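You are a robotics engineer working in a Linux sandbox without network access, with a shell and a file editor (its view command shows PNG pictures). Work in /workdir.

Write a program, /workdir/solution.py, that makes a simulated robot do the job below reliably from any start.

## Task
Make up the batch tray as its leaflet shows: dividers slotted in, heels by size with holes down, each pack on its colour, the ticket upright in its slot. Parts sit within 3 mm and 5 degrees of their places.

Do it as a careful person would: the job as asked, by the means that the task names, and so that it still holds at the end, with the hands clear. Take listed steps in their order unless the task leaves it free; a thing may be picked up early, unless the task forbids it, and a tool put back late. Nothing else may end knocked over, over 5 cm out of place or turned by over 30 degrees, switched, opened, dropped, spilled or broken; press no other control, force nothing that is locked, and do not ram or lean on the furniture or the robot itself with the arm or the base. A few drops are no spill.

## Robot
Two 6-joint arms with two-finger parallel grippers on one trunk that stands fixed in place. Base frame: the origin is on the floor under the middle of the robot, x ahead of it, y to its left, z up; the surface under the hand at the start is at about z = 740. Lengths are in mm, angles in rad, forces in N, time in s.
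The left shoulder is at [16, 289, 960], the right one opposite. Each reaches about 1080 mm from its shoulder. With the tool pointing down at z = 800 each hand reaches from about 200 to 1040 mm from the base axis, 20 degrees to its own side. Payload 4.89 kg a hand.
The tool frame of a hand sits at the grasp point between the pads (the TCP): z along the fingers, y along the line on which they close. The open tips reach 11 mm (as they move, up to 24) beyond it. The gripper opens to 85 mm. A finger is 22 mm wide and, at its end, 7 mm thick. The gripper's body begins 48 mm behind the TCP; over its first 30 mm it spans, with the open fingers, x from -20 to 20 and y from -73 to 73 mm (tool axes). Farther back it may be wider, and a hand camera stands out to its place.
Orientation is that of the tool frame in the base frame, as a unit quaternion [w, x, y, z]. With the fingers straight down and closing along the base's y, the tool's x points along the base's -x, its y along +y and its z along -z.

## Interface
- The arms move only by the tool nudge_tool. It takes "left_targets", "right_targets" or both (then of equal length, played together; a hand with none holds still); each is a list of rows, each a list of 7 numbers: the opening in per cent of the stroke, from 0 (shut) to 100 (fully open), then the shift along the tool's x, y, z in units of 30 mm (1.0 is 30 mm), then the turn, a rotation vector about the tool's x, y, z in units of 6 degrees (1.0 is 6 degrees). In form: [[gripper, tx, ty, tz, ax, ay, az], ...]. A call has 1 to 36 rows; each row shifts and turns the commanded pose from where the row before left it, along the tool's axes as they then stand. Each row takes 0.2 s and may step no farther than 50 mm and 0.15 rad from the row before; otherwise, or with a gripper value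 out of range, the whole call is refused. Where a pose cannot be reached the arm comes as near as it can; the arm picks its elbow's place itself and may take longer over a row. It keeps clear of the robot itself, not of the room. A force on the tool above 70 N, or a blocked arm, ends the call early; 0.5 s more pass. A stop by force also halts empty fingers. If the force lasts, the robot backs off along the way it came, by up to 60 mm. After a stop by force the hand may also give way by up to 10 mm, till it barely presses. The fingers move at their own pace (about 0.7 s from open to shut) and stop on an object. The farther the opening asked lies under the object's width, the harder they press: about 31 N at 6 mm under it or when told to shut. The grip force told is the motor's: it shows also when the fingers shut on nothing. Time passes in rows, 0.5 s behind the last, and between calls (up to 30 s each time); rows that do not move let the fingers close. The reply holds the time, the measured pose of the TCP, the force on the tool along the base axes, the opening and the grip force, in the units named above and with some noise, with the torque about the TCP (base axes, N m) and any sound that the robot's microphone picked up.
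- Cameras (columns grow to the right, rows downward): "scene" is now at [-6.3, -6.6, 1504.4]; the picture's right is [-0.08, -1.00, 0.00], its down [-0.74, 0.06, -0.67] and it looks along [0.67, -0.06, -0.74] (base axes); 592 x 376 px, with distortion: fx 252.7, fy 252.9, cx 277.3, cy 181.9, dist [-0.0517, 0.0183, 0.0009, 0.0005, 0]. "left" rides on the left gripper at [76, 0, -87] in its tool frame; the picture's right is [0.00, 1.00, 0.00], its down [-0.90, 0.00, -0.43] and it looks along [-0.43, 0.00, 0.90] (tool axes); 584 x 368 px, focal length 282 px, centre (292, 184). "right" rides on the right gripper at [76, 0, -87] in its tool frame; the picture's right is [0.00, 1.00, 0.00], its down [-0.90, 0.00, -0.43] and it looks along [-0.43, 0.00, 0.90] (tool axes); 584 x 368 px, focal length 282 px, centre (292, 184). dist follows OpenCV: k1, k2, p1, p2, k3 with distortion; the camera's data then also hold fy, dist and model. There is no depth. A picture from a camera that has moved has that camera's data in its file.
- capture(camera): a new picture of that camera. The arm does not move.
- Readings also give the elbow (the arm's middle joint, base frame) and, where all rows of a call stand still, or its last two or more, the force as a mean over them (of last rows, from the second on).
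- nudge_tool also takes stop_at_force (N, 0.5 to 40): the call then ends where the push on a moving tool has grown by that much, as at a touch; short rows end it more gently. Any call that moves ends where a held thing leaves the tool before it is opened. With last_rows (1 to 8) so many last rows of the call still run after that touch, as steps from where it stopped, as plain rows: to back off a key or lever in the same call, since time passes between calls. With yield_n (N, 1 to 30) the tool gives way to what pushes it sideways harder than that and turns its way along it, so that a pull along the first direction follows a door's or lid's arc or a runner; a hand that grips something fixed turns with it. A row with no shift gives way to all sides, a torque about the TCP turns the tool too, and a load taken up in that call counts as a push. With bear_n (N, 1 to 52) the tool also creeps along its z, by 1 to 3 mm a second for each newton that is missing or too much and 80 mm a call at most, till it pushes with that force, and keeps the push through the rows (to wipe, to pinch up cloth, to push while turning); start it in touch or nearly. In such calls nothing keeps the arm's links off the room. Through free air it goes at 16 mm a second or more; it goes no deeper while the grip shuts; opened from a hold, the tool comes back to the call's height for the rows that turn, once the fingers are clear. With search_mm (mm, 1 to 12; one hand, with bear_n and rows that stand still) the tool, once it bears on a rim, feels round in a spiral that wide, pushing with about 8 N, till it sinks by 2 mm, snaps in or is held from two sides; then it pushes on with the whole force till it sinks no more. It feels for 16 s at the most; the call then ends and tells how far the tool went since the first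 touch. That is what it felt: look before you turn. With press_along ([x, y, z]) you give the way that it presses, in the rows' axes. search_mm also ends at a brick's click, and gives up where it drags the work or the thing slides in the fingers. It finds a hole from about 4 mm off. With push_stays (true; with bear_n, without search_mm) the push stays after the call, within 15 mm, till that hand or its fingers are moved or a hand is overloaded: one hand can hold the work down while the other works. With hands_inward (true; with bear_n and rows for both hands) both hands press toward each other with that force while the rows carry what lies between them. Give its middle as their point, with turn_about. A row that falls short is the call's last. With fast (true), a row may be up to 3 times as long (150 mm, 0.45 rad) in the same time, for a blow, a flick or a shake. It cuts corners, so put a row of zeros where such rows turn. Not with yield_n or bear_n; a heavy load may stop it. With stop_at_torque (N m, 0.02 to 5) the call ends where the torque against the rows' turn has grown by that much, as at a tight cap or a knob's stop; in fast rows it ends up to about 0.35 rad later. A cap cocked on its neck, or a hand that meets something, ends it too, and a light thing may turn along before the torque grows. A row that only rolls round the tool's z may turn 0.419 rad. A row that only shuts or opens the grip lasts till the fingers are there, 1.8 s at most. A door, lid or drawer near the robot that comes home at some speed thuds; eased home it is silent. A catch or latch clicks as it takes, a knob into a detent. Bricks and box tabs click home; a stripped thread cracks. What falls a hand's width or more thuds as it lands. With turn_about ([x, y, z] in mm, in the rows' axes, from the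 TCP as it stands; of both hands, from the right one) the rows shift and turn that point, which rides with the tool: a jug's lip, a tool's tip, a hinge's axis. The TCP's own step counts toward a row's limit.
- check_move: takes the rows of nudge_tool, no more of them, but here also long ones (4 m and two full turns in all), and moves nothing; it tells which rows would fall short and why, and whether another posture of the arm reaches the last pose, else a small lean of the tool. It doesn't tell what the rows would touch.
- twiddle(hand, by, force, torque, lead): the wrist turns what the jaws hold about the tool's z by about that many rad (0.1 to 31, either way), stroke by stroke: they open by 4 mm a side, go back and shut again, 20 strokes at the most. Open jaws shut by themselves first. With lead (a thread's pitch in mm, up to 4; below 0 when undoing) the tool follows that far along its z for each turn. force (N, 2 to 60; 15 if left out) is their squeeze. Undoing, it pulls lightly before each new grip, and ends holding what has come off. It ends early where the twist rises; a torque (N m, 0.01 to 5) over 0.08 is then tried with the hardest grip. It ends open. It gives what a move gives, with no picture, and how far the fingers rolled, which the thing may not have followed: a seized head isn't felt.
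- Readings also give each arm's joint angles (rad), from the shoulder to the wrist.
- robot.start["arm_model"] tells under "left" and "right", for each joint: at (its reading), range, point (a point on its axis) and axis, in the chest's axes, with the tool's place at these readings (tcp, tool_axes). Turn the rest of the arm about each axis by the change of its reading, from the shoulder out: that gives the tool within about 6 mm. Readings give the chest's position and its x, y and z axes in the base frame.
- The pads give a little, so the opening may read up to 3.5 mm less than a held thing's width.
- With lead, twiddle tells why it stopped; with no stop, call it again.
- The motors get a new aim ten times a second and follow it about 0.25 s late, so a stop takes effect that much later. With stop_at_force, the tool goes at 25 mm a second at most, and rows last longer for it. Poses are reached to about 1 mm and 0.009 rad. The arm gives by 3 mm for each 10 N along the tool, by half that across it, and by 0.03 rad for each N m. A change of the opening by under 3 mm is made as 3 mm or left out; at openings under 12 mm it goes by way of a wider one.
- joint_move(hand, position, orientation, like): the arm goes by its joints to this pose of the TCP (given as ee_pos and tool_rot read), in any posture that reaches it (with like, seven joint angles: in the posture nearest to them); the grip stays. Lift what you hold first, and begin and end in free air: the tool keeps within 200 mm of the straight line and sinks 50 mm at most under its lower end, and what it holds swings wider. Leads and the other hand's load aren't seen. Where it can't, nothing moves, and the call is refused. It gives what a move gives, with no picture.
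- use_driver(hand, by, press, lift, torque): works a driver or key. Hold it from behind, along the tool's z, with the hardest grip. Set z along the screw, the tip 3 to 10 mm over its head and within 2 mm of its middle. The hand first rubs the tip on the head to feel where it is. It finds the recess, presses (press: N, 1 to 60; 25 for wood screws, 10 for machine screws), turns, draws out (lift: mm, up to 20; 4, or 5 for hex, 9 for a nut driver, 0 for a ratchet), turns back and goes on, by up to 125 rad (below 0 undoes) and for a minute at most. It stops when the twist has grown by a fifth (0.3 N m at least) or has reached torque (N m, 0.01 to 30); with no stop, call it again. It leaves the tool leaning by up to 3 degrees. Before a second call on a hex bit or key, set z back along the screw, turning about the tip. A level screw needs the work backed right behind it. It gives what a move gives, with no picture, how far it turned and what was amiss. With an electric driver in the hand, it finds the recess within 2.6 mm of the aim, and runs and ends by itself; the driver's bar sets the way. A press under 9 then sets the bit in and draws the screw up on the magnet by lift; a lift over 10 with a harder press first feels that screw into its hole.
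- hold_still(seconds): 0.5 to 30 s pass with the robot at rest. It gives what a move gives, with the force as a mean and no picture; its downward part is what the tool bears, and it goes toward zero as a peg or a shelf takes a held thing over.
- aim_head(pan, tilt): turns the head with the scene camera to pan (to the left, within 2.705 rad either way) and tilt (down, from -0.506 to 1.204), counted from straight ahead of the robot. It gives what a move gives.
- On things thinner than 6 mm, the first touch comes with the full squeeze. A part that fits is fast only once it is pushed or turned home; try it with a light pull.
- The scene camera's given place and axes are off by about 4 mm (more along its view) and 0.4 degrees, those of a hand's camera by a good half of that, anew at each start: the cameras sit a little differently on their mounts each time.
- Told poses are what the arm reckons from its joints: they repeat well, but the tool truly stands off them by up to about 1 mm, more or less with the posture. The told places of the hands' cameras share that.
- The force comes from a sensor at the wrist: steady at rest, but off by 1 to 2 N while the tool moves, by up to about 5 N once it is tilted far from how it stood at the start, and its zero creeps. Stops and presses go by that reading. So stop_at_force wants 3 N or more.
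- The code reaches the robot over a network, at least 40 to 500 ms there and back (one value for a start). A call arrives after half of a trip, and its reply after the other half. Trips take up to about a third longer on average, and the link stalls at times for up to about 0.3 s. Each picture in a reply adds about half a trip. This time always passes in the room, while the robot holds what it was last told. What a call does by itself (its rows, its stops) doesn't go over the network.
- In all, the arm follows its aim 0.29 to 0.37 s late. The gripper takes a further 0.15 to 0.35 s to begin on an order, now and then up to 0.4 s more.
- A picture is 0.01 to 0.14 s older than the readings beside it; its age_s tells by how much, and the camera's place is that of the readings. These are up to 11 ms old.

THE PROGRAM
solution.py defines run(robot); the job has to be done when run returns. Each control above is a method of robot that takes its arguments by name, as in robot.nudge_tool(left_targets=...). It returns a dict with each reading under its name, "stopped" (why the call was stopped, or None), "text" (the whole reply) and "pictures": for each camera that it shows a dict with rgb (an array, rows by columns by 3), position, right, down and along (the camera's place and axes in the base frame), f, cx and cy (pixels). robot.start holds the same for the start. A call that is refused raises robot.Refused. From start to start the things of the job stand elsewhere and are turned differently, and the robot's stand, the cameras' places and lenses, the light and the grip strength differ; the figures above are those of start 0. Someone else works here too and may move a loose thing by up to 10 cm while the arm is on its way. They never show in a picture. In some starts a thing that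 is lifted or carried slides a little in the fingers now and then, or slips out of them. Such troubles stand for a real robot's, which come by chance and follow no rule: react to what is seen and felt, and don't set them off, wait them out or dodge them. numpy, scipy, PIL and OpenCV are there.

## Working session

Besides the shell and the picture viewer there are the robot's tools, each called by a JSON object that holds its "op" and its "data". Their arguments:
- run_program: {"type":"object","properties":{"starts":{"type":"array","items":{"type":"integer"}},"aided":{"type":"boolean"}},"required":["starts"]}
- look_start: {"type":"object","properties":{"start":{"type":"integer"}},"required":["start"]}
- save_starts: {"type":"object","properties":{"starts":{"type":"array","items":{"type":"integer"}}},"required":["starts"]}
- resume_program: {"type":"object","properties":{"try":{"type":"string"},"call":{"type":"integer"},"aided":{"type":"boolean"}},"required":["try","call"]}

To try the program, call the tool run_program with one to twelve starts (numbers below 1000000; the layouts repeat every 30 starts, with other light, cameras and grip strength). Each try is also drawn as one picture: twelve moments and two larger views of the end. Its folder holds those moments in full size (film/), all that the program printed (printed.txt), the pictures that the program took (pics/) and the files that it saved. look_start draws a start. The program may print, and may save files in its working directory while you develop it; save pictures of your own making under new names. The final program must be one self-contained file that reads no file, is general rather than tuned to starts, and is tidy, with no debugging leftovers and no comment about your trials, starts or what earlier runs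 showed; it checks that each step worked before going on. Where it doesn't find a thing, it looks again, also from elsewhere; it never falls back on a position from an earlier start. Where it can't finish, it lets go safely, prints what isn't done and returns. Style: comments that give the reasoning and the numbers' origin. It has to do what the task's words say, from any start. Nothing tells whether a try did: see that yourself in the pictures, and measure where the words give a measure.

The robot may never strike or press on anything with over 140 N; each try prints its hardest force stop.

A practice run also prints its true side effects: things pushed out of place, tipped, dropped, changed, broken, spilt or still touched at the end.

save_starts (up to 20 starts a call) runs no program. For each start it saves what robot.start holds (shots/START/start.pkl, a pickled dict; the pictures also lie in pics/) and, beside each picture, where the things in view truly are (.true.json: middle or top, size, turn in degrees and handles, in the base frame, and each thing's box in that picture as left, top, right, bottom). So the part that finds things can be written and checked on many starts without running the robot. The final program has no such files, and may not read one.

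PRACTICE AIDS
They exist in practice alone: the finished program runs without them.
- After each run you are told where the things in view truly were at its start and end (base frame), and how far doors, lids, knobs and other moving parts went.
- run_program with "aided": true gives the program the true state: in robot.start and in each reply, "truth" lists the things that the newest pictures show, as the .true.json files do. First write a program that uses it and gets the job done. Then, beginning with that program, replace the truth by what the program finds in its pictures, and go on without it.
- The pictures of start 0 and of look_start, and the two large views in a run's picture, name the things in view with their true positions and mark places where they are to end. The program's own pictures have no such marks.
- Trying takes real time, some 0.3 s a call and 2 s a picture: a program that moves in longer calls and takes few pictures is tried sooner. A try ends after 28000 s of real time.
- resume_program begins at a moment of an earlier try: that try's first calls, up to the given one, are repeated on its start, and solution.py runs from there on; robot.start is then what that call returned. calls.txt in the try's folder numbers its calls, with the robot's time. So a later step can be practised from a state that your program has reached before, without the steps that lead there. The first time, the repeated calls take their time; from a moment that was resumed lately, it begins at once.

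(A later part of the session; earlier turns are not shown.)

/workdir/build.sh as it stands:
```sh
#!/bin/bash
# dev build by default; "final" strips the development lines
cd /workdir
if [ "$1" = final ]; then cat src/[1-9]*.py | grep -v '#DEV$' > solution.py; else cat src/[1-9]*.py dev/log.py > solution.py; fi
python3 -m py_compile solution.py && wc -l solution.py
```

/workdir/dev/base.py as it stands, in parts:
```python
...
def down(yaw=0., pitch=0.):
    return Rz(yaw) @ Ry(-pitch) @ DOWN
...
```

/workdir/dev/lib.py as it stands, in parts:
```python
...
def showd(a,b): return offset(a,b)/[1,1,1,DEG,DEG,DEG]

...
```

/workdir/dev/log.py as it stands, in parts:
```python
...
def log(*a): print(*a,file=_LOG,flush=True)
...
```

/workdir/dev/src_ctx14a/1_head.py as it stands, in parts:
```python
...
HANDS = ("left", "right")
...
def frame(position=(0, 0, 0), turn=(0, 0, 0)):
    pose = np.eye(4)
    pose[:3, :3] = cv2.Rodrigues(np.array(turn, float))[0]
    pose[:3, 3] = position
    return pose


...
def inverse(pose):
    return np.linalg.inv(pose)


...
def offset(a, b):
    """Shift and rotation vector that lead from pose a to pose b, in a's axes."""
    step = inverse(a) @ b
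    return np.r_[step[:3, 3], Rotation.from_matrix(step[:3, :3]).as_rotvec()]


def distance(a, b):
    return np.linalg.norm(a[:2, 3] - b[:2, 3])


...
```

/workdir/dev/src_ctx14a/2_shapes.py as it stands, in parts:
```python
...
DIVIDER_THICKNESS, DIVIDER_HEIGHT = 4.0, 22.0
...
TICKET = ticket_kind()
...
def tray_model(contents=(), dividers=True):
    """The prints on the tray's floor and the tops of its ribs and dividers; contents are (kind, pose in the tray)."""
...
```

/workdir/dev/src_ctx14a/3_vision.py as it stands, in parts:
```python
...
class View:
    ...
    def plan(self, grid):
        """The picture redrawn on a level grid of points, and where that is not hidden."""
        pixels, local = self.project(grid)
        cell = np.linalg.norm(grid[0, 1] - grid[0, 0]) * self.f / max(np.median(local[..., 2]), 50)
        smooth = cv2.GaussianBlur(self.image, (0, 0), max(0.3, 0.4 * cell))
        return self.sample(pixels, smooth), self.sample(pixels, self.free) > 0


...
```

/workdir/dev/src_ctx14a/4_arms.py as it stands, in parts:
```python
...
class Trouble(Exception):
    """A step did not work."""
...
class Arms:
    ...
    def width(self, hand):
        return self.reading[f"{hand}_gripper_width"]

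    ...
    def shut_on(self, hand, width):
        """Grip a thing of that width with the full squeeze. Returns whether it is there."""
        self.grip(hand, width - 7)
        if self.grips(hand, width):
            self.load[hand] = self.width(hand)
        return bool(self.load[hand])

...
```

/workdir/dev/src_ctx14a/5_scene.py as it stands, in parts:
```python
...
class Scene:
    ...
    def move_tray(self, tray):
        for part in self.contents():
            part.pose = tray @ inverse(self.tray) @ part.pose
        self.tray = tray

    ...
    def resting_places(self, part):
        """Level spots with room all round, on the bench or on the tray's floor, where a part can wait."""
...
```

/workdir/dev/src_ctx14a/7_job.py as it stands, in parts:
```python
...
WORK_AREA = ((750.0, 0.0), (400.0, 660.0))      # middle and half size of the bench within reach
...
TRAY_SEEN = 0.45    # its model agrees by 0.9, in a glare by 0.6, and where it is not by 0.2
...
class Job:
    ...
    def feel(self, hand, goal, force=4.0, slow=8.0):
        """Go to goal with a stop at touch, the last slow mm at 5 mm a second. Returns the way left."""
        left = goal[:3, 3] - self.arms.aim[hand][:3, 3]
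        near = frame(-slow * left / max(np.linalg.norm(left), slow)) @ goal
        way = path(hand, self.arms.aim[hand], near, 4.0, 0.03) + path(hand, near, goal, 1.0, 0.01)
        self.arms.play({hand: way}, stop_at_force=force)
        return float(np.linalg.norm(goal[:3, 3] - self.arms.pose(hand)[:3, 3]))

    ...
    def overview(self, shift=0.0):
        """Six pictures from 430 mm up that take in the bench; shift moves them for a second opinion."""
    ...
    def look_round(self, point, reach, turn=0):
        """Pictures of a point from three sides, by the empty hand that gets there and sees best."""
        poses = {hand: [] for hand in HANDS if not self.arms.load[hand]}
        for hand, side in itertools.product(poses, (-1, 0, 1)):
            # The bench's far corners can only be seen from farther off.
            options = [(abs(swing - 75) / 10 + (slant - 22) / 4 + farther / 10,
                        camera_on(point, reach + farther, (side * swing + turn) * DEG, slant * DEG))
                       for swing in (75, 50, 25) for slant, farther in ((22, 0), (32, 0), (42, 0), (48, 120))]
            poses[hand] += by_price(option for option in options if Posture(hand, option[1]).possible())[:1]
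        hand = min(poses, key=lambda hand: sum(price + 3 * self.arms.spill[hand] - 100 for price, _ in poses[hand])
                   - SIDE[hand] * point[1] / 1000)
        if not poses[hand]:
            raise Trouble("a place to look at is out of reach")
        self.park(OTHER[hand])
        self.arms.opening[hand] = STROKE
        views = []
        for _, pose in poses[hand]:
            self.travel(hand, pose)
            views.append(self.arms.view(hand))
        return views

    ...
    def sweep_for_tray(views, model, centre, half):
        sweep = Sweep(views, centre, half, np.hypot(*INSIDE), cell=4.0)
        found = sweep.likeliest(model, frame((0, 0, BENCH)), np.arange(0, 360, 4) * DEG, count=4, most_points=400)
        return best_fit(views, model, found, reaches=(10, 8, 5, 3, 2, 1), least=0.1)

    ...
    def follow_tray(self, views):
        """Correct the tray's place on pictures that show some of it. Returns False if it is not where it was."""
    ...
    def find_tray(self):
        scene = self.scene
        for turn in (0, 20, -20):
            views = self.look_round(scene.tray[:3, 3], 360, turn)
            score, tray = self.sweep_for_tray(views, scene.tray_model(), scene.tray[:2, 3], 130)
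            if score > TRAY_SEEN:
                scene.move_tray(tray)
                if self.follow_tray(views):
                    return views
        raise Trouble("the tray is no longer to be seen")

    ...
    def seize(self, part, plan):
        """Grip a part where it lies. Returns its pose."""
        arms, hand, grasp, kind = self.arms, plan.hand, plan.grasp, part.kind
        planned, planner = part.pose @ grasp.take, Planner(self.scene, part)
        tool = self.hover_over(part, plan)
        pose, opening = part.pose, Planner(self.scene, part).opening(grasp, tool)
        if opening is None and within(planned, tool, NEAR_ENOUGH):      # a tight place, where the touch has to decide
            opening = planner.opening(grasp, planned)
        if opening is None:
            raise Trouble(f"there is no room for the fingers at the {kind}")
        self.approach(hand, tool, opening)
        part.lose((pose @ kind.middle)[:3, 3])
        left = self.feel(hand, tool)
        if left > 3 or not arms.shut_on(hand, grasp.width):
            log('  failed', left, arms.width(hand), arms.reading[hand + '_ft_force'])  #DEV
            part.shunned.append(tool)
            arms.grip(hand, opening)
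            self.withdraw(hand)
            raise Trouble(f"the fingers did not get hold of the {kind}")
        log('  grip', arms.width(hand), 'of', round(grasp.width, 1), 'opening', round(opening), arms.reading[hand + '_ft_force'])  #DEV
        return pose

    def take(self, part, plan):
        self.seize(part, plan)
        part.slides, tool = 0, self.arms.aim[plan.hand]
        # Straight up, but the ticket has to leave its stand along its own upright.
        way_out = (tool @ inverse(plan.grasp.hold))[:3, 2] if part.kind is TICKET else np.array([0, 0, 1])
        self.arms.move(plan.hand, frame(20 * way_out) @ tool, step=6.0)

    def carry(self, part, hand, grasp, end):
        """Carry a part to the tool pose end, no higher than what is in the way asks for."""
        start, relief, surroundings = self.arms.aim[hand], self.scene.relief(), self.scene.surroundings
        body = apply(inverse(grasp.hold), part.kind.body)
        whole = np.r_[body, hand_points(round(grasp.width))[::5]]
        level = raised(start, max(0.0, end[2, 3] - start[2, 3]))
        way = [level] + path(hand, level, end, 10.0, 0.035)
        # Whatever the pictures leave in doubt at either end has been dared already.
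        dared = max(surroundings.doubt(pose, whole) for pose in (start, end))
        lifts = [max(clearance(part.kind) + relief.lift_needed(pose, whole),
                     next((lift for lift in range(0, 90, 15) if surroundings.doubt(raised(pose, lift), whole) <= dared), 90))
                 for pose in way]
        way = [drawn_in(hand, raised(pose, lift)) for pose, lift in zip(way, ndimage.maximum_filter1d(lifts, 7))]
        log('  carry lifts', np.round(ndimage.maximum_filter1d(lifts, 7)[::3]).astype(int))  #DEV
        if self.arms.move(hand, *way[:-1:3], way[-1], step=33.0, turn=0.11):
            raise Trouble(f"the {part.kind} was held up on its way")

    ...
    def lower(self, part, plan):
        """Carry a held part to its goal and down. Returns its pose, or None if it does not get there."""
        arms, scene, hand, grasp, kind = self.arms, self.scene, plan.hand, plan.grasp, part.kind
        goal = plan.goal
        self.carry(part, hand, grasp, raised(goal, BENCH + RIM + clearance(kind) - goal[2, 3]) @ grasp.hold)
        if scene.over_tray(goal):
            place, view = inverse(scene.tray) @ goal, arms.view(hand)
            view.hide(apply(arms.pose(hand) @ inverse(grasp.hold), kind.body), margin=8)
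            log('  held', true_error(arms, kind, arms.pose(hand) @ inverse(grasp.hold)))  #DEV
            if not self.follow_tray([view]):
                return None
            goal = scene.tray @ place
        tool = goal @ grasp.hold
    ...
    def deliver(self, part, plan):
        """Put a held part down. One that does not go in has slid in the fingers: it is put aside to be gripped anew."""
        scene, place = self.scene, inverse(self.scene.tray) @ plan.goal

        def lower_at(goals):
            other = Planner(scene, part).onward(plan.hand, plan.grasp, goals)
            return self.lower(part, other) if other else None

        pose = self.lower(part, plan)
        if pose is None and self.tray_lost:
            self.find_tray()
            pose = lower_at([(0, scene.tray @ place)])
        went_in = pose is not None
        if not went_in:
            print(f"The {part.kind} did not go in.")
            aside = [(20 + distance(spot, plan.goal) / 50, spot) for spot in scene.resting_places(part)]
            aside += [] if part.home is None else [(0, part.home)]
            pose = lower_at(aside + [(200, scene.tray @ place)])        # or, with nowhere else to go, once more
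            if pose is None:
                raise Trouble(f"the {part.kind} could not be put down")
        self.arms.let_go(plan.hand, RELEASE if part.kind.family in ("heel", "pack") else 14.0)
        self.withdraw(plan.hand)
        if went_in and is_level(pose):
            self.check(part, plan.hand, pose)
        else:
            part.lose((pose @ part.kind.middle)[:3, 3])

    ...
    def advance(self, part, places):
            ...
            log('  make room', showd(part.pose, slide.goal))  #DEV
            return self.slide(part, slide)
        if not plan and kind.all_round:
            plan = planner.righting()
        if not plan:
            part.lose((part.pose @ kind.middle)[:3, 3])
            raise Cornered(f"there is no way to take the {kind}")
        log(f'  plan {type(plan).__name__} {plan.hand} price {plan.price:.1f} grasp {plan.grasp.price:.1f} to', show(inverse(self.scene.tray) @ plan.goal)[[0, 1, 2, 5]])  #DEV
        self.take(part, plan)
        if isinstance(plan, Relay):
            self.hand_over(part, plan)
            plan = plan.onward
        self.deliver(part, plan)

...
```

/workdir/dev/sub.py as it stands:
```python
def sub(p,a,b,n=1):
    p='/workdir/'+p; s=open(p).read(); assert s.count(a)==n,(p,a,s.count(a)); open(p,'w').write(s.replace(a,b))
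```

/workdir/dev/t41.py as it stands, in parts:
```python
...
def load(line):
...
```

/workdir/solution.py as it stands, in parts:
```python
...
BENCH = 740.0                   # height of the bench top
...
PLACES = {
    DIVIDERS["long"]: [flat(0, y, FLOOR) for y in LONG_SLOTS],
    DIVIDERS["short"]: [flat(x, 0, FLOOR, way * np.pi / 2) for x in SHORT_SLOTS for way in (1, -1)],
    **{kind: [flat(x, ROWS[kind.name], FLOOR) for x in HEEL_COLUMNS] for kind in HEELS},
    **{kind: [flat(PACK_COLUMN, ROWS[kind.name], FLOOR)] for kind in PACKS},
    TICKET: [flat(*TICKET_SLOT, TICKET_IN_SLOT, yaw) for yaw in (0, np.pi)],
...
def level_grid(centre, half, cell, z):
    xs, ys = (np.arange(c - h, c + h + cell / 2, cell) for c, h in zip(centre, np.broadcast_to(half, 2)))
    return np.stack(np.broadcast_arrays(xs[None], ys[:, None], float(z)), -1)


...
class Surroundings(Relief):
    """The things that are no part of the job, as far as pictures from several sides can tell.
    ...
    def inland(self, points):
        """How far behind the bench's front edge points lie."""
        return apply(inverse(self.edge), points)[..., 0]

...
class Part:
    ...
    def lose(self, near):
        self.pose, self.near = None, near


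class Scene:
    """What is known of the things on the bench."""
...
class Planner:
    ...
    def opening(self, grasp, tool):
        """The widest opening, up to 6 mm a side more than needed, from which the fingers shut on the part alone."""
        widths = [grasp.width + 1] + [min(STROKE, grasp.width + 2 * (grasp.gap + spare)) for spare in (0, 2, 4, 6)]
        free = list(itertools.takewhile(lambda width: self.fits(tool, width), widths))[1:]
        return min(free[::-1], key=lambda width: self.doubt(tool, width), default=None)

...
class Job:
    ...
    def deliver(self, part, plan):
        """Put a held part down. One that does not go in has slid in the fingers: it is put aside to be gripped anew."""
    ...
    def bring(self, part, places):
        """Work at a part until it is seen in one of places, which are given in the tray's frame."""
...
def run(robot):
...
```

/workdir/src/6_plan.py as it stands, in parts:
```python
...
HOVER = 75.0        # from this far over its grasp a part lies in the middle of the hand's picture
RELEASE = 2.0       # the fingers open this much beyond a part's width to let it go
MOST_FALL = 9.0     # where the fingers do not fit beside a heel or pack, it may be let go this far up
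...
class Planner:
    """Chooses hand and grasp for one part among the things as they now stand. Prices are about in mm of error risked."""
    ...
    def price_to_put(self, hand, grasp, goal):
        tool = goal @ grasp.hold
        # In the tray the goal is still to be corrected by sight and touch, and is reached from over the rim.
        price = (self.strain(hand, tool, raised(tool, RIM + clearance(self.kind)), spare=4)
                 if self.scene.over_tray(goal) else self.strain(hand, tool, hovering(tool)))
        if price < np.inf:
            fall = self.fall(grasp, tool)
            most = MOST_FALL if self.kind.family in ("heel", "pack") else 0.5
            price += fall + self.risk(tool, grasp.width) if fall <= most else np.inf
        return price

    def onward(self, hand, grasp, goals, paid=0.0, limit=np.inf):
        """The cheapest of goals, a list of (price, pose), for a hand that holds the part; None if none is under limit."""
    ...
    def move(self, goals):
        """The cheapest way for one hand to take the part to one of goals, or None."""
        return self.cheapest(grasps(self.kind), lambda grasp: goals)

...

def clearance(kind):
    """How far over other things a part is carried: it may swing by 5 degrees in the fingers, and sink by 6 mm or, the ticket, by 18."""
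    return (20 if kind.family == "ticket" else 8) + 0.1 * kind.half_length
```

```bash
cd /workdir && python3 - <<'EOF'
exec(open('dev/sub.py').read())
sub('src/6_plan.py','''

def clearance(kind):
    """How far over other things a part is carried: it may swing by 5 degrees in the fingers, and sink by 6 mm or, the ticket, by 18."""
    return (20 if kind.family == "ticket" else 8) + 0.1 * kind.half_length
''','')
sub('src/6_plan.py','''RELEASE = 2.0 ''','''# A part is carried this far over other things, for it would push the light tray along unfelt. In the
# fingers, a heel can sink by 6 mm and swing by 20 degrees, and the ticket can sink by 18 mm.
CLEARANCE = 24.0
RELEASE = 2.0 ''')
sub('src/6_plan.py','RIM + clearance(self.kind)','RIM + CLEARANCE')
sub('src/7_job.py','max(clearance(part.kind) + relief','max(CLEARANCE + relief')
sub('src/7_job.py','RIM + clearance(kind) - goal','RIM + CLEARANCE - goal')
sub('src/7_job.py','''        scene = self.scene
        for turn in (0, 20, -20):
            views = self.look_round(scene.tray[:3, 3], 360, turn)
            score, tray = self.sweep_for_tray(views, scene.tray_model(), scene.tray[:2, 3], 130)
            if score > TRAY_SEEN:
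                scene.move_tray(tray)
                if self.follow_tray(views):
                    return views
''','''        """Look for the tray round where it was last, and then all over the bench."""
        scene, near = self.scene, self.scene.tray
        for shift in (0, -70, 70):
            views = self.look_round(near[:3, 3], 360, shift / 4)
            score, tray = self.sweep_for_tray(views, scene.tray_model(), near[:2, 3], 130)
            if score > TRAY_SEEN:
                scene.move_tray(tray)
                if self.follow_tray(views):
                    return views
            _, near = self.sweep_for_tray(self.overview(shift), scene.tray_model(), *WORK_AREA)
''')
sub('src/7_job.py','''        """Pictures of a point from three sides, by the empty hand that gets there and sees best."""
        poses = {hand: [] for hand in HANDS if not self.arms.load[hand]}
''','''        """Pictures of a point from three sides, by the hand that gets there and sees best."""
        poses = {hand: [] for hand in HANDS}
''')
sub('src/7_job.py','''        """Put a held part down. One that does not go in has slid in the fingers: it is put aside to be gripped anew."""
        scene, place = self.scene, inverse(self.scene.tray) @ plan.goal

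        def lower_at(goals):
            other = Planner(scene, part).onward(plan.hand, plan.grasp, goals)
            return self.lower(part, other) if other else None

        pose = self.lower(part, plan)
        if pose is None and self.tray_lost:
            self.find_tray()
            pose = lower_at([(0, scene.tray @ place)])
        went_in = pose is not None
        if not went_in:
            print(f"The {part.kind} did not go in.")
            aside = [(20 + distance(spot, plan.goal) / 50, spot) for spot in scene.resting_places(part)]
            aside += [] if part.home is None else [(0, part.home)]
            pose = lower_at(aside + [(200, scene.tray @ place)])        # or, with nowhere else to go, once more
            if pose is None:
                raise Trouble(f"the {part.kind} could not be put down")
''','''        """Put a held part down. If it has slid in the fingers or the tray has moved, it is put aside to be gripped anew."""
        scene, place = self.scene, inverse(self.scene.tray) @ plan.goal
        pose = self.lower(part, plan)
        went_in = pose is not None
        if not went_in:
            print(f"The {part.kind} did not go in.")
            goals = [(20 + distance(spot, plan.goal) / 50, spot) for spot in scene.resting_places(part)]
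            goals += [] if part.home is None else [(0, part.home)]
            goals += [(200, scene.tray @ place)]        # with nowhere else to go, once more
            aside = Planner(scene, part).onward(plan.hand, plan.grasp, goals)
            pose = self.lower(part, aside) if aside else None
            if pose is None:
                raise Trouble(f"the {part.kind} could not be put down")
''')
sub('src/7_job.py','''        left = self.feel(hand, tool)
        if left > 3 or not arms.shut_on(hand, grasp.width):
''','''        left = self.feel(hand, tool)
        # Beside a divider, a finger may come down on a fallen one. Half of the grasp's depth still holds it.
        if left > (8 if grasp.width == DIVIDER_THICKNESS else 3) or not arms.shut_on(hand, grasp.width):
''')
sub('src/7_job.py','''        self.seize(part, plan)
        part.slides, tool = 0, self.arms.aim[plan.hand]
        # Straight up, but the ticket has to leave its stand along its own upright.
        way_out = (tool @ inverse(plan.grasp.hold))[:3, 2] if part.kind is TICKET else np.array([0, 0, 1])
        self.arms.move(plan.hand, frame(20 * way_out) @ tool, step=6.0)
''','''        """Grip a part and lift it. Returns the plan, with its grasp as deep as the fingers got."""
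        pose, grasp = self.seize(part, plan), plan.grasp
        part.slides, tool = 0, self.arms.aim[plan.hand]
        hold = grasp.hold @ frame((0, 0, offset(pose @ grasp.take, tool)[2]))
        log('  short by', showd(grasp.hold, hold)[2].round(1))  #DEV
        # Straight up, but the ticket has to leave its stand along its own upright.
        way_out = (tool @ inverse(hold))[:3, 2] if part.kind is TICKET else np.array([0, 0, 1])
        self.arms.move(plan.hand, frame(20 * way_out) @ tool, step=6.0)
        return plan._replace(grasp=grasp._replace(hold=hold))
''')
sub('src/7_job.py','''        self.take(part, plan)
        if isinstance''','''        plan = self.take(part, plan)
        if isinstance''')
EOF
ls runs/067_start3042/s*.pkl; sed -n 26,32p runs/066_start3042/calls.txt; sed -n 140,156p runs/067_start3042/calls.txt; grep -n "picture right" runs/067_start3042/log.txt | tail -3
```

```text
runs/067_start3042/s023.pkl
runs/067_start3042/s040.pkl
runs/067_start3042/s057.pkl
runs/067_start3042/s077.pkl
runs/067_start3042/s083.pkl
runs/067_start3042/s100.pkl
runs/067_start3042/s117.pkl
runs/067_start3042/s131.pkl
runs/067_start3042/s141.pkl
26 64.8 s nudge_tool
27 69.0 s nudge_tool
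28 71.0 s nudge_tool
29 72.5 s nudge_tool
30 74.1 s nudge_tool
31 77.1 s nudge_tool
32 77.2 s capture
140 304.7 s nudge_tool
141 304.8 s capture
142 308.8 s nudge_tool
143 311.9 s nudge_tool
144 312.0 s capture
145 313.7 s nudge_tool
146 317.9 s nudge_tool
147 320.3 s nudge_tool
148 322.8 s nudge_tool
149 327.5 s nudge_tool
150 327.6 s capture
151 332.3 s nudge_tool
152 336.0 s nudge_tool
153 336.1 s capture
154 339.6 s nudge_tool
155 339.6 s capture
156 343.1 s nudge_tool
9:  #16 picture right
159:  #144 picture right
163:  #150 picture right
```

```bash
cd /workdir && cat > dev/resume2.py <<'EOF'
import sys,os,pickle,base64,zlib,glob,subprocess
os.chdir('/workdir'); subprocess.run(['./build.sh'],stdout=subprocess.DEVNULL)
D={74.1:pickle.load(open('runs/067_start3042/s023.pkl','rb')),327.5:pickle.load(open('runs/067_start3042/s141.pkl','rb'))}
open('solution.py','a').write(f'''
import base64,zlib
_D=_pickle.loads(zlib.decompress(base64.b64decode({base64.b64encode(zlib.compress(pickle.dumps(D)))!r})))
def _work(self):
    t=min(_D,key=lambda t:abs(t-self.arms.reading['clock'])); d=_D[t]
    self.scene=s=Scene(d['tray']); s.rack,s.stand=d['rack'],d['stand']; self.arms.mount=d['mount']
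    s.surroundings=u=Surroundings.__new__(Surroundings); u.cell=4; u.heights,u.edge=d['sur']
    u.brink=u.inland(level_grid(u.ORIGIN + (u.EXTENT - 4) / 2, (u.EXTENT - 4) / 2, 4, BENCH))<-20
    for p,(pose,near,home) in zip(s.parts,d['parts']): p.pose,p.near,p.home=pose,near,home
    part=s.parts[d['index']]; log('EMULATED resume',part.kind)
    steps=self.steps()
    if t<100:
        part.lose(self.arms.pose('left')[:3,3]); self.undone=steps[:4]
    else:
        places=PLACES[part.kind][1:]
        self.undone=[(part,places)]+steps[6:]
        plan=Planner(s,part).move([(0,s.tray@places[0])]); part.lose(part.pose[:3,3])
        self.arms.load['right']=self.arms.width('right'); self.arms.opening['right']=44
        self.deliver(part,plan)
    while self.undone:
        self.bring(*self.undone[0]); self.undone.pop(0)
Job.work=_work
''')
EOF
python3 dev/resume2.py; grep -n "pictures" src/4_arms.py
```

```text
92:    """Moves the hands to poses in the base frame and takes their pictures."""
101:        self.spill = {hand: np.interp(np.median(robot.start["pictures"][hand]["rgb"]), (150, 200), (0, 1.5)) for hand in HANDS}
178:        view = View(hand, self.robot.capture(camera=hand)["pictures"][hand], self.mount[hand], self.spill[hand])
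```

{"op": "resume_program", "data": {"try": "066_start3042", "call": 30, "aided": true}}

```text
start 3042: the program crashed; ended at 74 s after 0 calls; force stops 0; side effects: none; picture: runs/068_start3042/film.png
truly, at the start (base frame, mm): wooden batch tray middle [692.0, 11.0, 754.0], turned -89.0 degrees; small bare heel middle [551.0, -490.0, 748.0], turned -26.0 degrees; small bare heel middle [867.0, 407.0, 748.0], turned -167.0 degrees; banded pack of grey covers middle [577.0, -370.0, 751.0], turned -94.0 degrees; medium bare heel middle [579.0, 417.0, 749.0], turned -51.0 degrees; medium bare heel middle [671.0, -474.0, 749.0], turned -143.0 degrees; banded pack of white covers middle [752.0, -200.0, 751.0], turned -179.0 degrees; large bare heel middle [802.0, -429.0, 751.0], turned 24.0 degrees; large bare heel middle [672.0, 420.0, 751.0], turned -49.0 degrees; banded pack of red covers middle [682.0, -322.0, 751.0], turned -70.0 degrees; long divider middle [697.0, 313.0, 757.0], turned 2.0 degrees; short divider middle [699.0, 253.0, 757.0], turned 2.0 degrees; long divider middle [698.0, 283.0, 757.0], turned 2.0 degrees; short divider middle [700.0, 223.0, 757.0], turned 2.0 degrees; yellow batch ticket middle [864.0, 165.0, 775.0], turned -86.0 degrees; divider rack middle [698.0, 268.0, 747.0], turned -88.0 degrees
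truly, at the end (base frame, mm): wooden batch tray middle [692.0, 11.0, 754.0], turned -89.0 degrees; small bare heel middle [551.0, -490.0, 748.0], turned -26.0 degrees; small bare heel middle [867.0, 407.0, 748.0], turned -167.0 degrees; banded pack of grey covers middle [577.0, -370.0, 751.0], turned -94.0 degrees; medium bare heel middle [579.0, 417.0, 749.0], turned -51.0 degrees; medium bare heel middle [671.0, -474.0, 749.0], turned -143.0 degrees; banded pack of white covers middle [752.0, -200.0, 751.0], turned -179.0 degrees; large bare heel middle [802.0, -429.0, 751.0], turned 24.0 degrees; large bare heel middle [672.0, 420.0, 751.0], turned -49.0 degrees; banded pack of red covers middle [682.0, -322.0, 751.0], turned -70.0 degrees; long divider middle [698.0, 296.0, 753.0], turned 2.0 degrees; short divider middle [699.0, 253.0, 757.0], turned 2.0 degrees; long divider middle [698.0, 283.0, 757.0], turned 2.0 degrees; short divider middle [700.0, 223.0, 757.0], turned 2.0 degrees; yellow batch ticket middle [864.0, 165.0, 775.0], turned -86.0 degrees; divider rack middle [698.0, 268.0, 747.0], turned -88.0 degrees
Traceback (most recent call last):
  File "solution.py", line 2393, in run
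    def run(robot): _run(_Spy(robot))
                    ~~~~^^^^^^^^^^^^^
  File "solution.py", line 2351, in run
    job = Job(robot)
  File "solution.py", line 1700, in __init__
    self.arms, self.scene = Arms(robot), None
                            ~~~~^^^^^^^
  File "solution.py", line 842, in __init__
    self.spill = {hand: np.interp(np.median(robot.start["pictures"][hand]["rgb"]), (150, 200), (0, 1.5)) for hand in HANDS}
                                            ~~~~~~~~~~~~~~~~~~~~~~~^^^^^^
KeyError: 'left'
```

{"op": "resume_program", "data": {"try": "067_start3042", "call": 149, "aided": true}}

```text
start 3042: the program crashed; ended at 328 s after 0 calls; force stops 0; side effects: bt heel20 is still touched; picture: runs/069_start3042/film.png
truly, at the start (base frame, mm): wooden batch tray middle [692.0, 11.0, 754.0], turned -89.0 degrees; small bare heel middle [551.0, -490.0, 748.0], turned -26.0 degrees; small bare heel middle [867.0, 407.0, 748.0], turned -167.0 degrees; banded pack of grey covers middle [577.0, -370.0, 751.0], turned -94.0 degrees; medium bare heel middle [579.0, 417.0, 749.0], turned -51.0 degrees; medium bare heel middle [671.0, -474.0, 749.0], turned -143.0 degrees; banded pack of white covers middle [752.0, -200.0, 751.0], turned -179.0 degrees; large bare heel middle [802.0, -429.0, 751.0], turned 24.0 degrees; large bare heel middle [672.0, 420.0, 751.0], turned -49.0 degrees; banded pack of red covers middle [682.0, -322.0, 751.0], turned -70.0 degrees; long divider middle [697.0, 313.0, 757.0], turned 2.0 degrees; short divider middle [699.0, 253.0, 757.0], turned 2.0 degrees; long divider middle [698.0, 283.0, 757.0], turned 2.0 degrees; short divider middle [700.0, 223.0, 757.0], turned 2.0 degrees;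 yellow batch ticket middle [864.0, 165.0, 775.0], turned -86.0 degrees; divider rack middle [698.0, 268.0, 747.0], turned -88.0 degrees
truly, at the end (base frame, mm): wooden batch tray middle [638.0, 212.0, 754.0], turned -67.0 degrees; small bare heel middle [551.0, -490.0, 748.0], turned -26.0 degrees; small bare heel middle [867.0, 407.0, 748.0], turned -167.0 degrees; medium bare heel middle [561.0, 458.0, 750.0], turned -62.0 degrees; banded pack of white covers middle [752.0, -200.0, 751.0], turned -179.0 degrees; large bare heel middle [761.0, 48.0, 785.0], turned -90.0 degrees; large bare heel middle [657.0, 349.0, 757.0], turned -68.0 degrees; banded pack of red covers middle [682.0, -322.0, 751.0], turned -70.0 degrees; long divider middle [668.0, 224.0, 757.0], turned -67.0 degrees; short divider middle [602.0, 281.0, 757.0], turned -157.0 degrees; long divider middle [596.0, 194.0, 757.0], turned -67.0 degrees; short divider middle [634.0, 206.0, 757.0], turned 23.0 degrees; yellow batch ticket middle [864.0, 165.0, 775.0], turned -86.0 degrees; ticket stand middle [864.0, 165.0, 751.0], turned -86.0 degrees; batch leaflet middle [1044.0, -77.0, 873.0], turned -86.0 degrees; divider rack middle [580.0, 430.0, 747.0], turned -67.0 degrees
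Traceback (most recent call last):
  File "solution.py", line 2393, in run
    def run(robot): _run(_Spy(robot))
                    ~~~~^^^^^^^^^^^^^
  File "solution.py", line 2351, in run
    job = Job(robot)
  File "solution.py", line 1700, in __init__
    self.arms, self.scene = Arms(robot), None
                            ~~~~^^^^^^^
  File "solution.py", line 842, in __init__
    self.spill = {hand: np.interp(np.median(robot.start["pictures"][hand]["rgb"]), (150, 200), (0, 1.5)) for hand in HANDS}
                                            ~~~~~~~~~~~~~~~~~~~~~~~^^^^^^
KeyError: 'left'
```

```bash
cd /workdir && sed -i "s/^Job.work=_work/Job.work=_work\n_r2=run\ndef run(robot):\n    robot.start['pictures']={{h:dict(rgb=np.zeros(3)) for h in HANDS}}; _r2(robot)/" dev/resume2.py && python3 dev/resume2.py && tail -5 solution.py
```

```text
        self.bring(*self.undone[0]); self.undone.pop(0)
Job.work=_work
_r2=run
def run(robot):
    robot.start['pictures']={h:dict(rgb=np.zeros(3)) for h in HANDS}; _r2(robot)
```

{"op": "resume_program", "data": {"try": "066_start3042", "call": 30, "aided": true}}

```text
start 3042: the program ran to its end; ended at 329 s after 91 calls; force stops 0; side effects: none; picture: runs/070_start3042/film.png
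truly, at the start (base frame, mm): wooden batch tray middle [692.0, 11.0, 754.0], turned -89.0 degrees; small bare heel middle [551.0, -490.0, 748.0], turned -26.0 degrees; small bare heel middle [867.0, 407.0, 748.0], turned -167.0 degrees; banded pack of grey covers middle [577.0, -370.0, 751.0], turned -94.0 degrees; medium bare heel middle [579.0, 417.0, 749.0], turned -51.0 degrees; medium bare heel middle [671.0, -474.0, 749.0], turned -143.0 degrees; banded pack of white covers middle [752.0, -200.0, 751.0], turned -179.0 degrees; large bare heel middle [802.0, -429.0, 751.0], turned 24.0 degrees; large bare heel middle [672.0, 420.0, 751.0], turned -49.0 degrees; banded pack of red covers middle [682.0, -322.0, 751.0], turned -70.0 degrees; long divider middle [697.0, 313.0, 757.0], turned 2.0 degrees; short divider middle [699.0, 253.0, 757.0], turned 2.0 degrees; long divider middle [698.0, 283.0, 757.0], turned 2.0 degrees; short divider middle [700.0, 223.0, 757.0], turned 2.0 degrees; yellow batch ticket middle [864.0, 165.0, 775.0], turned -86.0 degrees; divider rack middle [698.0, 268.0, 747.0], turned -88.0 degrees
truly, at the end (base frame, mm): wooden batch tray middle [688.0, 12.0, 754.0], turned -90.0 degrees; small bare heel middle [551.0, -490.0, 748.0], turned -26.0 degrees; small bare heel middle [867.0, 407.0, 748.0], turned -167.0 degrees; banded pack of grey covers middle [577.0, -370.0, 751.0], turned -94.0 degrees; medium bare heel middle [579.0, 417.0, 749.0], turned -51.0 degrees; medium bare heel middle [671.0, -474.0, 749.0], turned -143.0 degrees; banded pack of white covers middle [752.0, -200.0, 751.0], turned -179.0 degrees; large bare heel middle [802.0, -429.0, 751.0], turned 24.0 degrees; large bare heel middle [672.0, 420.0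, 751.0], turned -49.0 degrees; banded pack of red covers middle [682.0, -322.0, 751.0], turned -70.0 degrees; long divider middle [720.0, 12.0, 757.0], turned -90.0 degrees; short divider middle [680.0, 90.0, 757.0], turned 0.0 degrees; long divider middle [643.0, 12.0, 757.0], turned -89.0 degrees; short divider middle [682.0, 8.0, 757.0], turned 0.0 degrees; yellow batch ticket middle [864.0, 165.0, 775.0], turned -86.0 degrees; feed plate middle [660.0, -560.0, 761.0], turned 0.0 degrees
Trying again, as there is no way to take the long divider.
The tray is made up, and every part was seen in its place.
```

{"op": "resume_program", "data": {"try": "067_start3042", "call": 149, "aided": true}}

```text
start 3042: the program ran to its end; ended at 784 s after 219 calls; force stops 0; side effects: none; picture: runs/071_start3042/film.png
truly, at the start (base frame, mm): wooden batch tray middle [692.0, 11.0, 754.0], turned -89.0 degrees; small bare heel middle [551.0, -490.0, 748.0], turned -26.0 degrees; small bare heel middle [867.0, 407.0, 748.0], turned -167.0 degrees; banded pack of grey covers middle [577.0, -370.0, 751.0], turned -94.0 degrees; medium bare heel middle [579.0, 417.0, 749.0], turned -51.0 degrees; medium bare heel middle [671.0, -474.0, 749.0], turned -143.0 degrees; banded pack of white covers middle [752.0, -200.0, 751.0], turned -179.0 degrees; large bare heel middle [802.0, -429.0, 751.0], turned 24.0 degrees; large bare heel middle [672.0, 420.0, 751.0], turned -49.0 degrees; banded pack of red covers middle [682.0, -322.0, 751.0], turned -70.0 degrees; long divider middle [697.0, 313.0, 757.0], turned 2.0 degrees; short divider middle [699.0, 253.0, 757.0], turned 2.0 degrees; long divider middle [698.0, 283.0, 757.0], turned 2.0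 degrees; short divider middle [700.0, 223.0, 757.0], turned 2.0 degrees; yellow batch ticket middle [864.0, 165.0, 775.0], turned -86.0 degrees; divider rack middle [698.0, 268.0, 747.0], turned -88.0 degrees
truly, at the end (base frame, mm): wooden batch tray middle [638.0, 213.0, 754.0], turned -67.0 degrees; small bare heel middle [546.0, 213.0, 754.0], turned -67.0 degrees; small bare heel middle [513.0, 289.0, 754.0], turned -66.0 degrees; banded pack of grey covers middle [591.0, 104.0, 757.0], turned -66.0 degrees; medium bare heel middle [617.0, 245.0, 756.0], turned -68.0 degrees; medium bare heel middle [585.0, 319.0, 756.0], turned -67.0 degrees; banded pack of white covers middle [664.0, 135.0, 757.0], turned -67.0 degrees; large bare heel middle [689.0, 274.0, 757.0], turned -66.0 degrees; large bare heel middle [657.0, 350.0, 757.0], turned -67.0 degrees; banded pack of red covers middle [735.0, 165.0, 757.0], turned -67.0 degrees; long divider middle [668.0, 225.0, 757.0], turned -67.0 degrees; short divider middle [601.0, 281.0, 757.0], turned -157.0 degrees; long divider middle [596.0, 194.0, 757.0], turned -67.0 degrees; short divider middle [633.0, 206.0, 757.0], turned 23.0 degrees; yellow batch ticket middle [786.0, 187.0, 779.0], turned -67.0 degrees; divider rack middle [580.0, 431.0, 747.0], turned -67.0 degrees
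The large heel did not go in.
Trying again, as the medium heel is not where it should be.
Trying again, as the part has left the fingers.
The tray is made up, and every part was seen in its place.
```

```bash
cd /workdir && grep -vE 'picture|stopped|fine|carry|tray 0.9|at wall|level|end in' runs/070_start3042/log.txt | cut -c1-130 | head -60; echo; grep -vE 'picture|stopped|fine|carry' runs/071_start3042/log.txt | cut -c1-130 | head -24
```

```text
EMULATED resume long divider
  upright long divider 0.63 [656.67 251.49 746.     0.     0.     1.9 ]
  tumbled 0.77 [698.11 305.54 746.76  54.94   0.82   1.74]
  found TRUE-est [-0.4 -0.4  0.4] yaw 0.1 tilt 59
long divider t=84.6 at [698.11 305.54 746.76  54.94   0.82   1.74] off [-294.8   -23.05    0.76   42.52   43.44   83.67]
TROUBLE there is no way to take the long divider
long divider t=84.6 at [698.09 282.93 746.     0.     0.     1.84] off [-272.19   54.73    0.      0.      0.     91.36]
  plan Plan left price 4.4 grasp 0.0 to [  0. -39.   6.  -0.]
  look 0.72 [ 0.6  -0.03  0.08] TRUE-est [-0.7  0.1  0. ] yaw 0.1 tilt 0
  grip 4.0 of 4.0 opening 22 [-1.1, -2.8, 9.9]
  short by -6.9
  held TRUE-est [-1.4 -0.7 -1. ] yaw 0.5 tilt 1
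  seated 1.0 [-0.1, 0.5, 1.2]
  look 0.72 [ 0.    0.25 -0.  ] TRUE-est [-1.7 -0.3  0. ] yaw -0.5 tilt 0
  DONE long divider [-0.    0.27  0.11]
  upright long divider 0.64 [657.78 220.53 746.     0.     0.     1.92]
  tumbled 0.93 [698.11 304.76 747.14  59.18   0.9    1.84]
  found TRUE-est [-0.4  0.6 -0.5] yaw 0.0 tilt 59
long divider t=160.1 at [698.11 304.76 747.14  59.18   0.9    1.84] off [-292.71  -23.91    1.14   45.72   46.82   82.63]
  plan Relay left price 18.8 grasp 9.9 to [   3.47 -105.03  182.22   84.56]
  look 0.98 [-0.66  1.01 -0.14] TRUE-est [ 0.3 -0.5 -0.7] yaw 0.1 tilt 59
  grip 22.1 of 22.0 opening 39 [1.0, 0.5, 0.1]
  short by 0.1
  relay False [-0.1   0.36 -0.1  -0.06  0.06  0.15]
  held TRUE-est [ 0.6 -0.1 -2.3] yaw 0.4 tilt 1
  seated 2.2 [-0.7, -0.6, 1.3]
  look 0.74 [ 0.   -0.15 -0.09] TRUE-est [1.4 0.3 0. ] yaw -0.3 tilt 0
  DONE long divider [ 0.   -0.23  0.03]
  DONE long divider [-0.    0.27  0.11]
short divider t=252.6 at [699.05 252.95 746.     0.     0.     1.84] off [ 16.43 163.47   0.     0.     0.     1.54]
  plan Plan left price 4.1 grasp 0.0 to [-78.   0.   6.  90.]
  look 0.98 [ 0.42 -0.77  0.1 ] TRUE-est [-0.5 -0.2  0. ] yaw 0.1 tilt 0
  grip 4.0 of 4.0 opening 22 [-0.5, -0.2, -0.1]
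  short by -0.0
  held TRUE-est [-0.9  0.6  0.1] yaw -0.3 tilt 0
  seated 0.3 [0.3, 0.1, 0.6]
  look 0.95 [0.   0.15 0.18] TRUE-est [-2.5  0.5  0. ] yaw 0.5 tilt 0
  DONE short divider [ 0.    0.   -0.02]
short divider t=291.4 at [700.02 222.96 746.     0.     0.     1.84] off [ 18.04 215.26   0.     0.     0.     1.33]
  plan Plan left price 4.3 grasp 0.0 to [ 4.  0.  6. 90.]
  look 0.98 [ 0.81 -0.97  0.07] TRUE-est [-0.9  0.   0. ] yaw 0.1 tilt 0
  grip 4.0 of 4.0 opening 22 [-0.1, 0.2, 0.3]
  short by 0.2
  held TRUE-est [-1.2 -0.4  0.2] yaw -0.5 tilt 0
  seated -0.3 [-0.2, -0.6, 0.5]
  look 0.94 [ 0.    0.02 -0.06] TRUE-est [-1.7  0.1  0. ] yaw -0.4 tilt 0
  DONE short divider [ 0.    0.22 -0.03]
END 328.6

EMULATED resume large heel
  held TRUE-est [ 2.9  0.7 -3.9] yaw -0.5 tilt 16
  tray 0.12 [-0.48  0.93  0.33]
  down: fall 0.0 left 11.4
  tray 0.91 [-0.  0.  0.]
  upright large heel 0.99 [ 801.73 -429.58  740.      0.      0.     22.65]
  found TRUE-est [-0.8 -0.1  0. ] yaw 0.4 tilt 0
large heel t=401.3 at [ 801.73 -429.58  740.      0.      0.     22.65] off [ 690.85 -172.92   -6.      0.      0.     89.52]
  plan Plan right price 17.7 grasp 4.7 to [-37.  78.   6.  -0.]
  look 0.99 [ 0.19 -0.24  0.09] TRUE-est [-1.   0.1  0. ] yaw 0.3 tilt 0
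  grip 50.9 of 51.0 opening 69 [0.5, -0.7, 0.8]
  short by -0.1
  held TRUE-est [1.  0.5 2.3] yaw -0.3 tilt 3
  tray 0.98 [-0.43 -0.66  0.06]
  down: fall 6.7 left 0.6
  look 0.99 [ 3.28 -1.9  -0.04] TRUE-est [-0.7  0.3  0. ] yaw -0.2 tilt 0
  tray 0.95 [ 0.16 -0.18 -0.06]
large heel t=430.6 at [687.97 270.19 746.     0.     0.   -66.81] off [ 3.15 -1.61  0.    0.    0.    0.03]
  look 0.99 [0.16 0.76 0.25] TRUE-est [-0.9 -0.4  0. ] yaw -0.4 tilt 0
  tray 0.94 [ 0.15  1.15 -0.01]
  slide: [-1.13 -0.45  0.38 -0.16 -0.19 -0.15] [0.1, -1.8, 4.4]
  look 0.99 [ 0.85 -0.07  0.04] TRUE-est [-0.  -0.6  0. ] yaw -0.2 tilt 0
  tray 0.94 [-0.06  0.1   0.04]
  DONE large heel [ 0.97 -0.09  0.03]
```

```bash
cd /workdir && ./build.sh final && cp solution.py dev/solution_072.py && ./build.sh
```

```text
2322 solution.py
2397 solution.py
```

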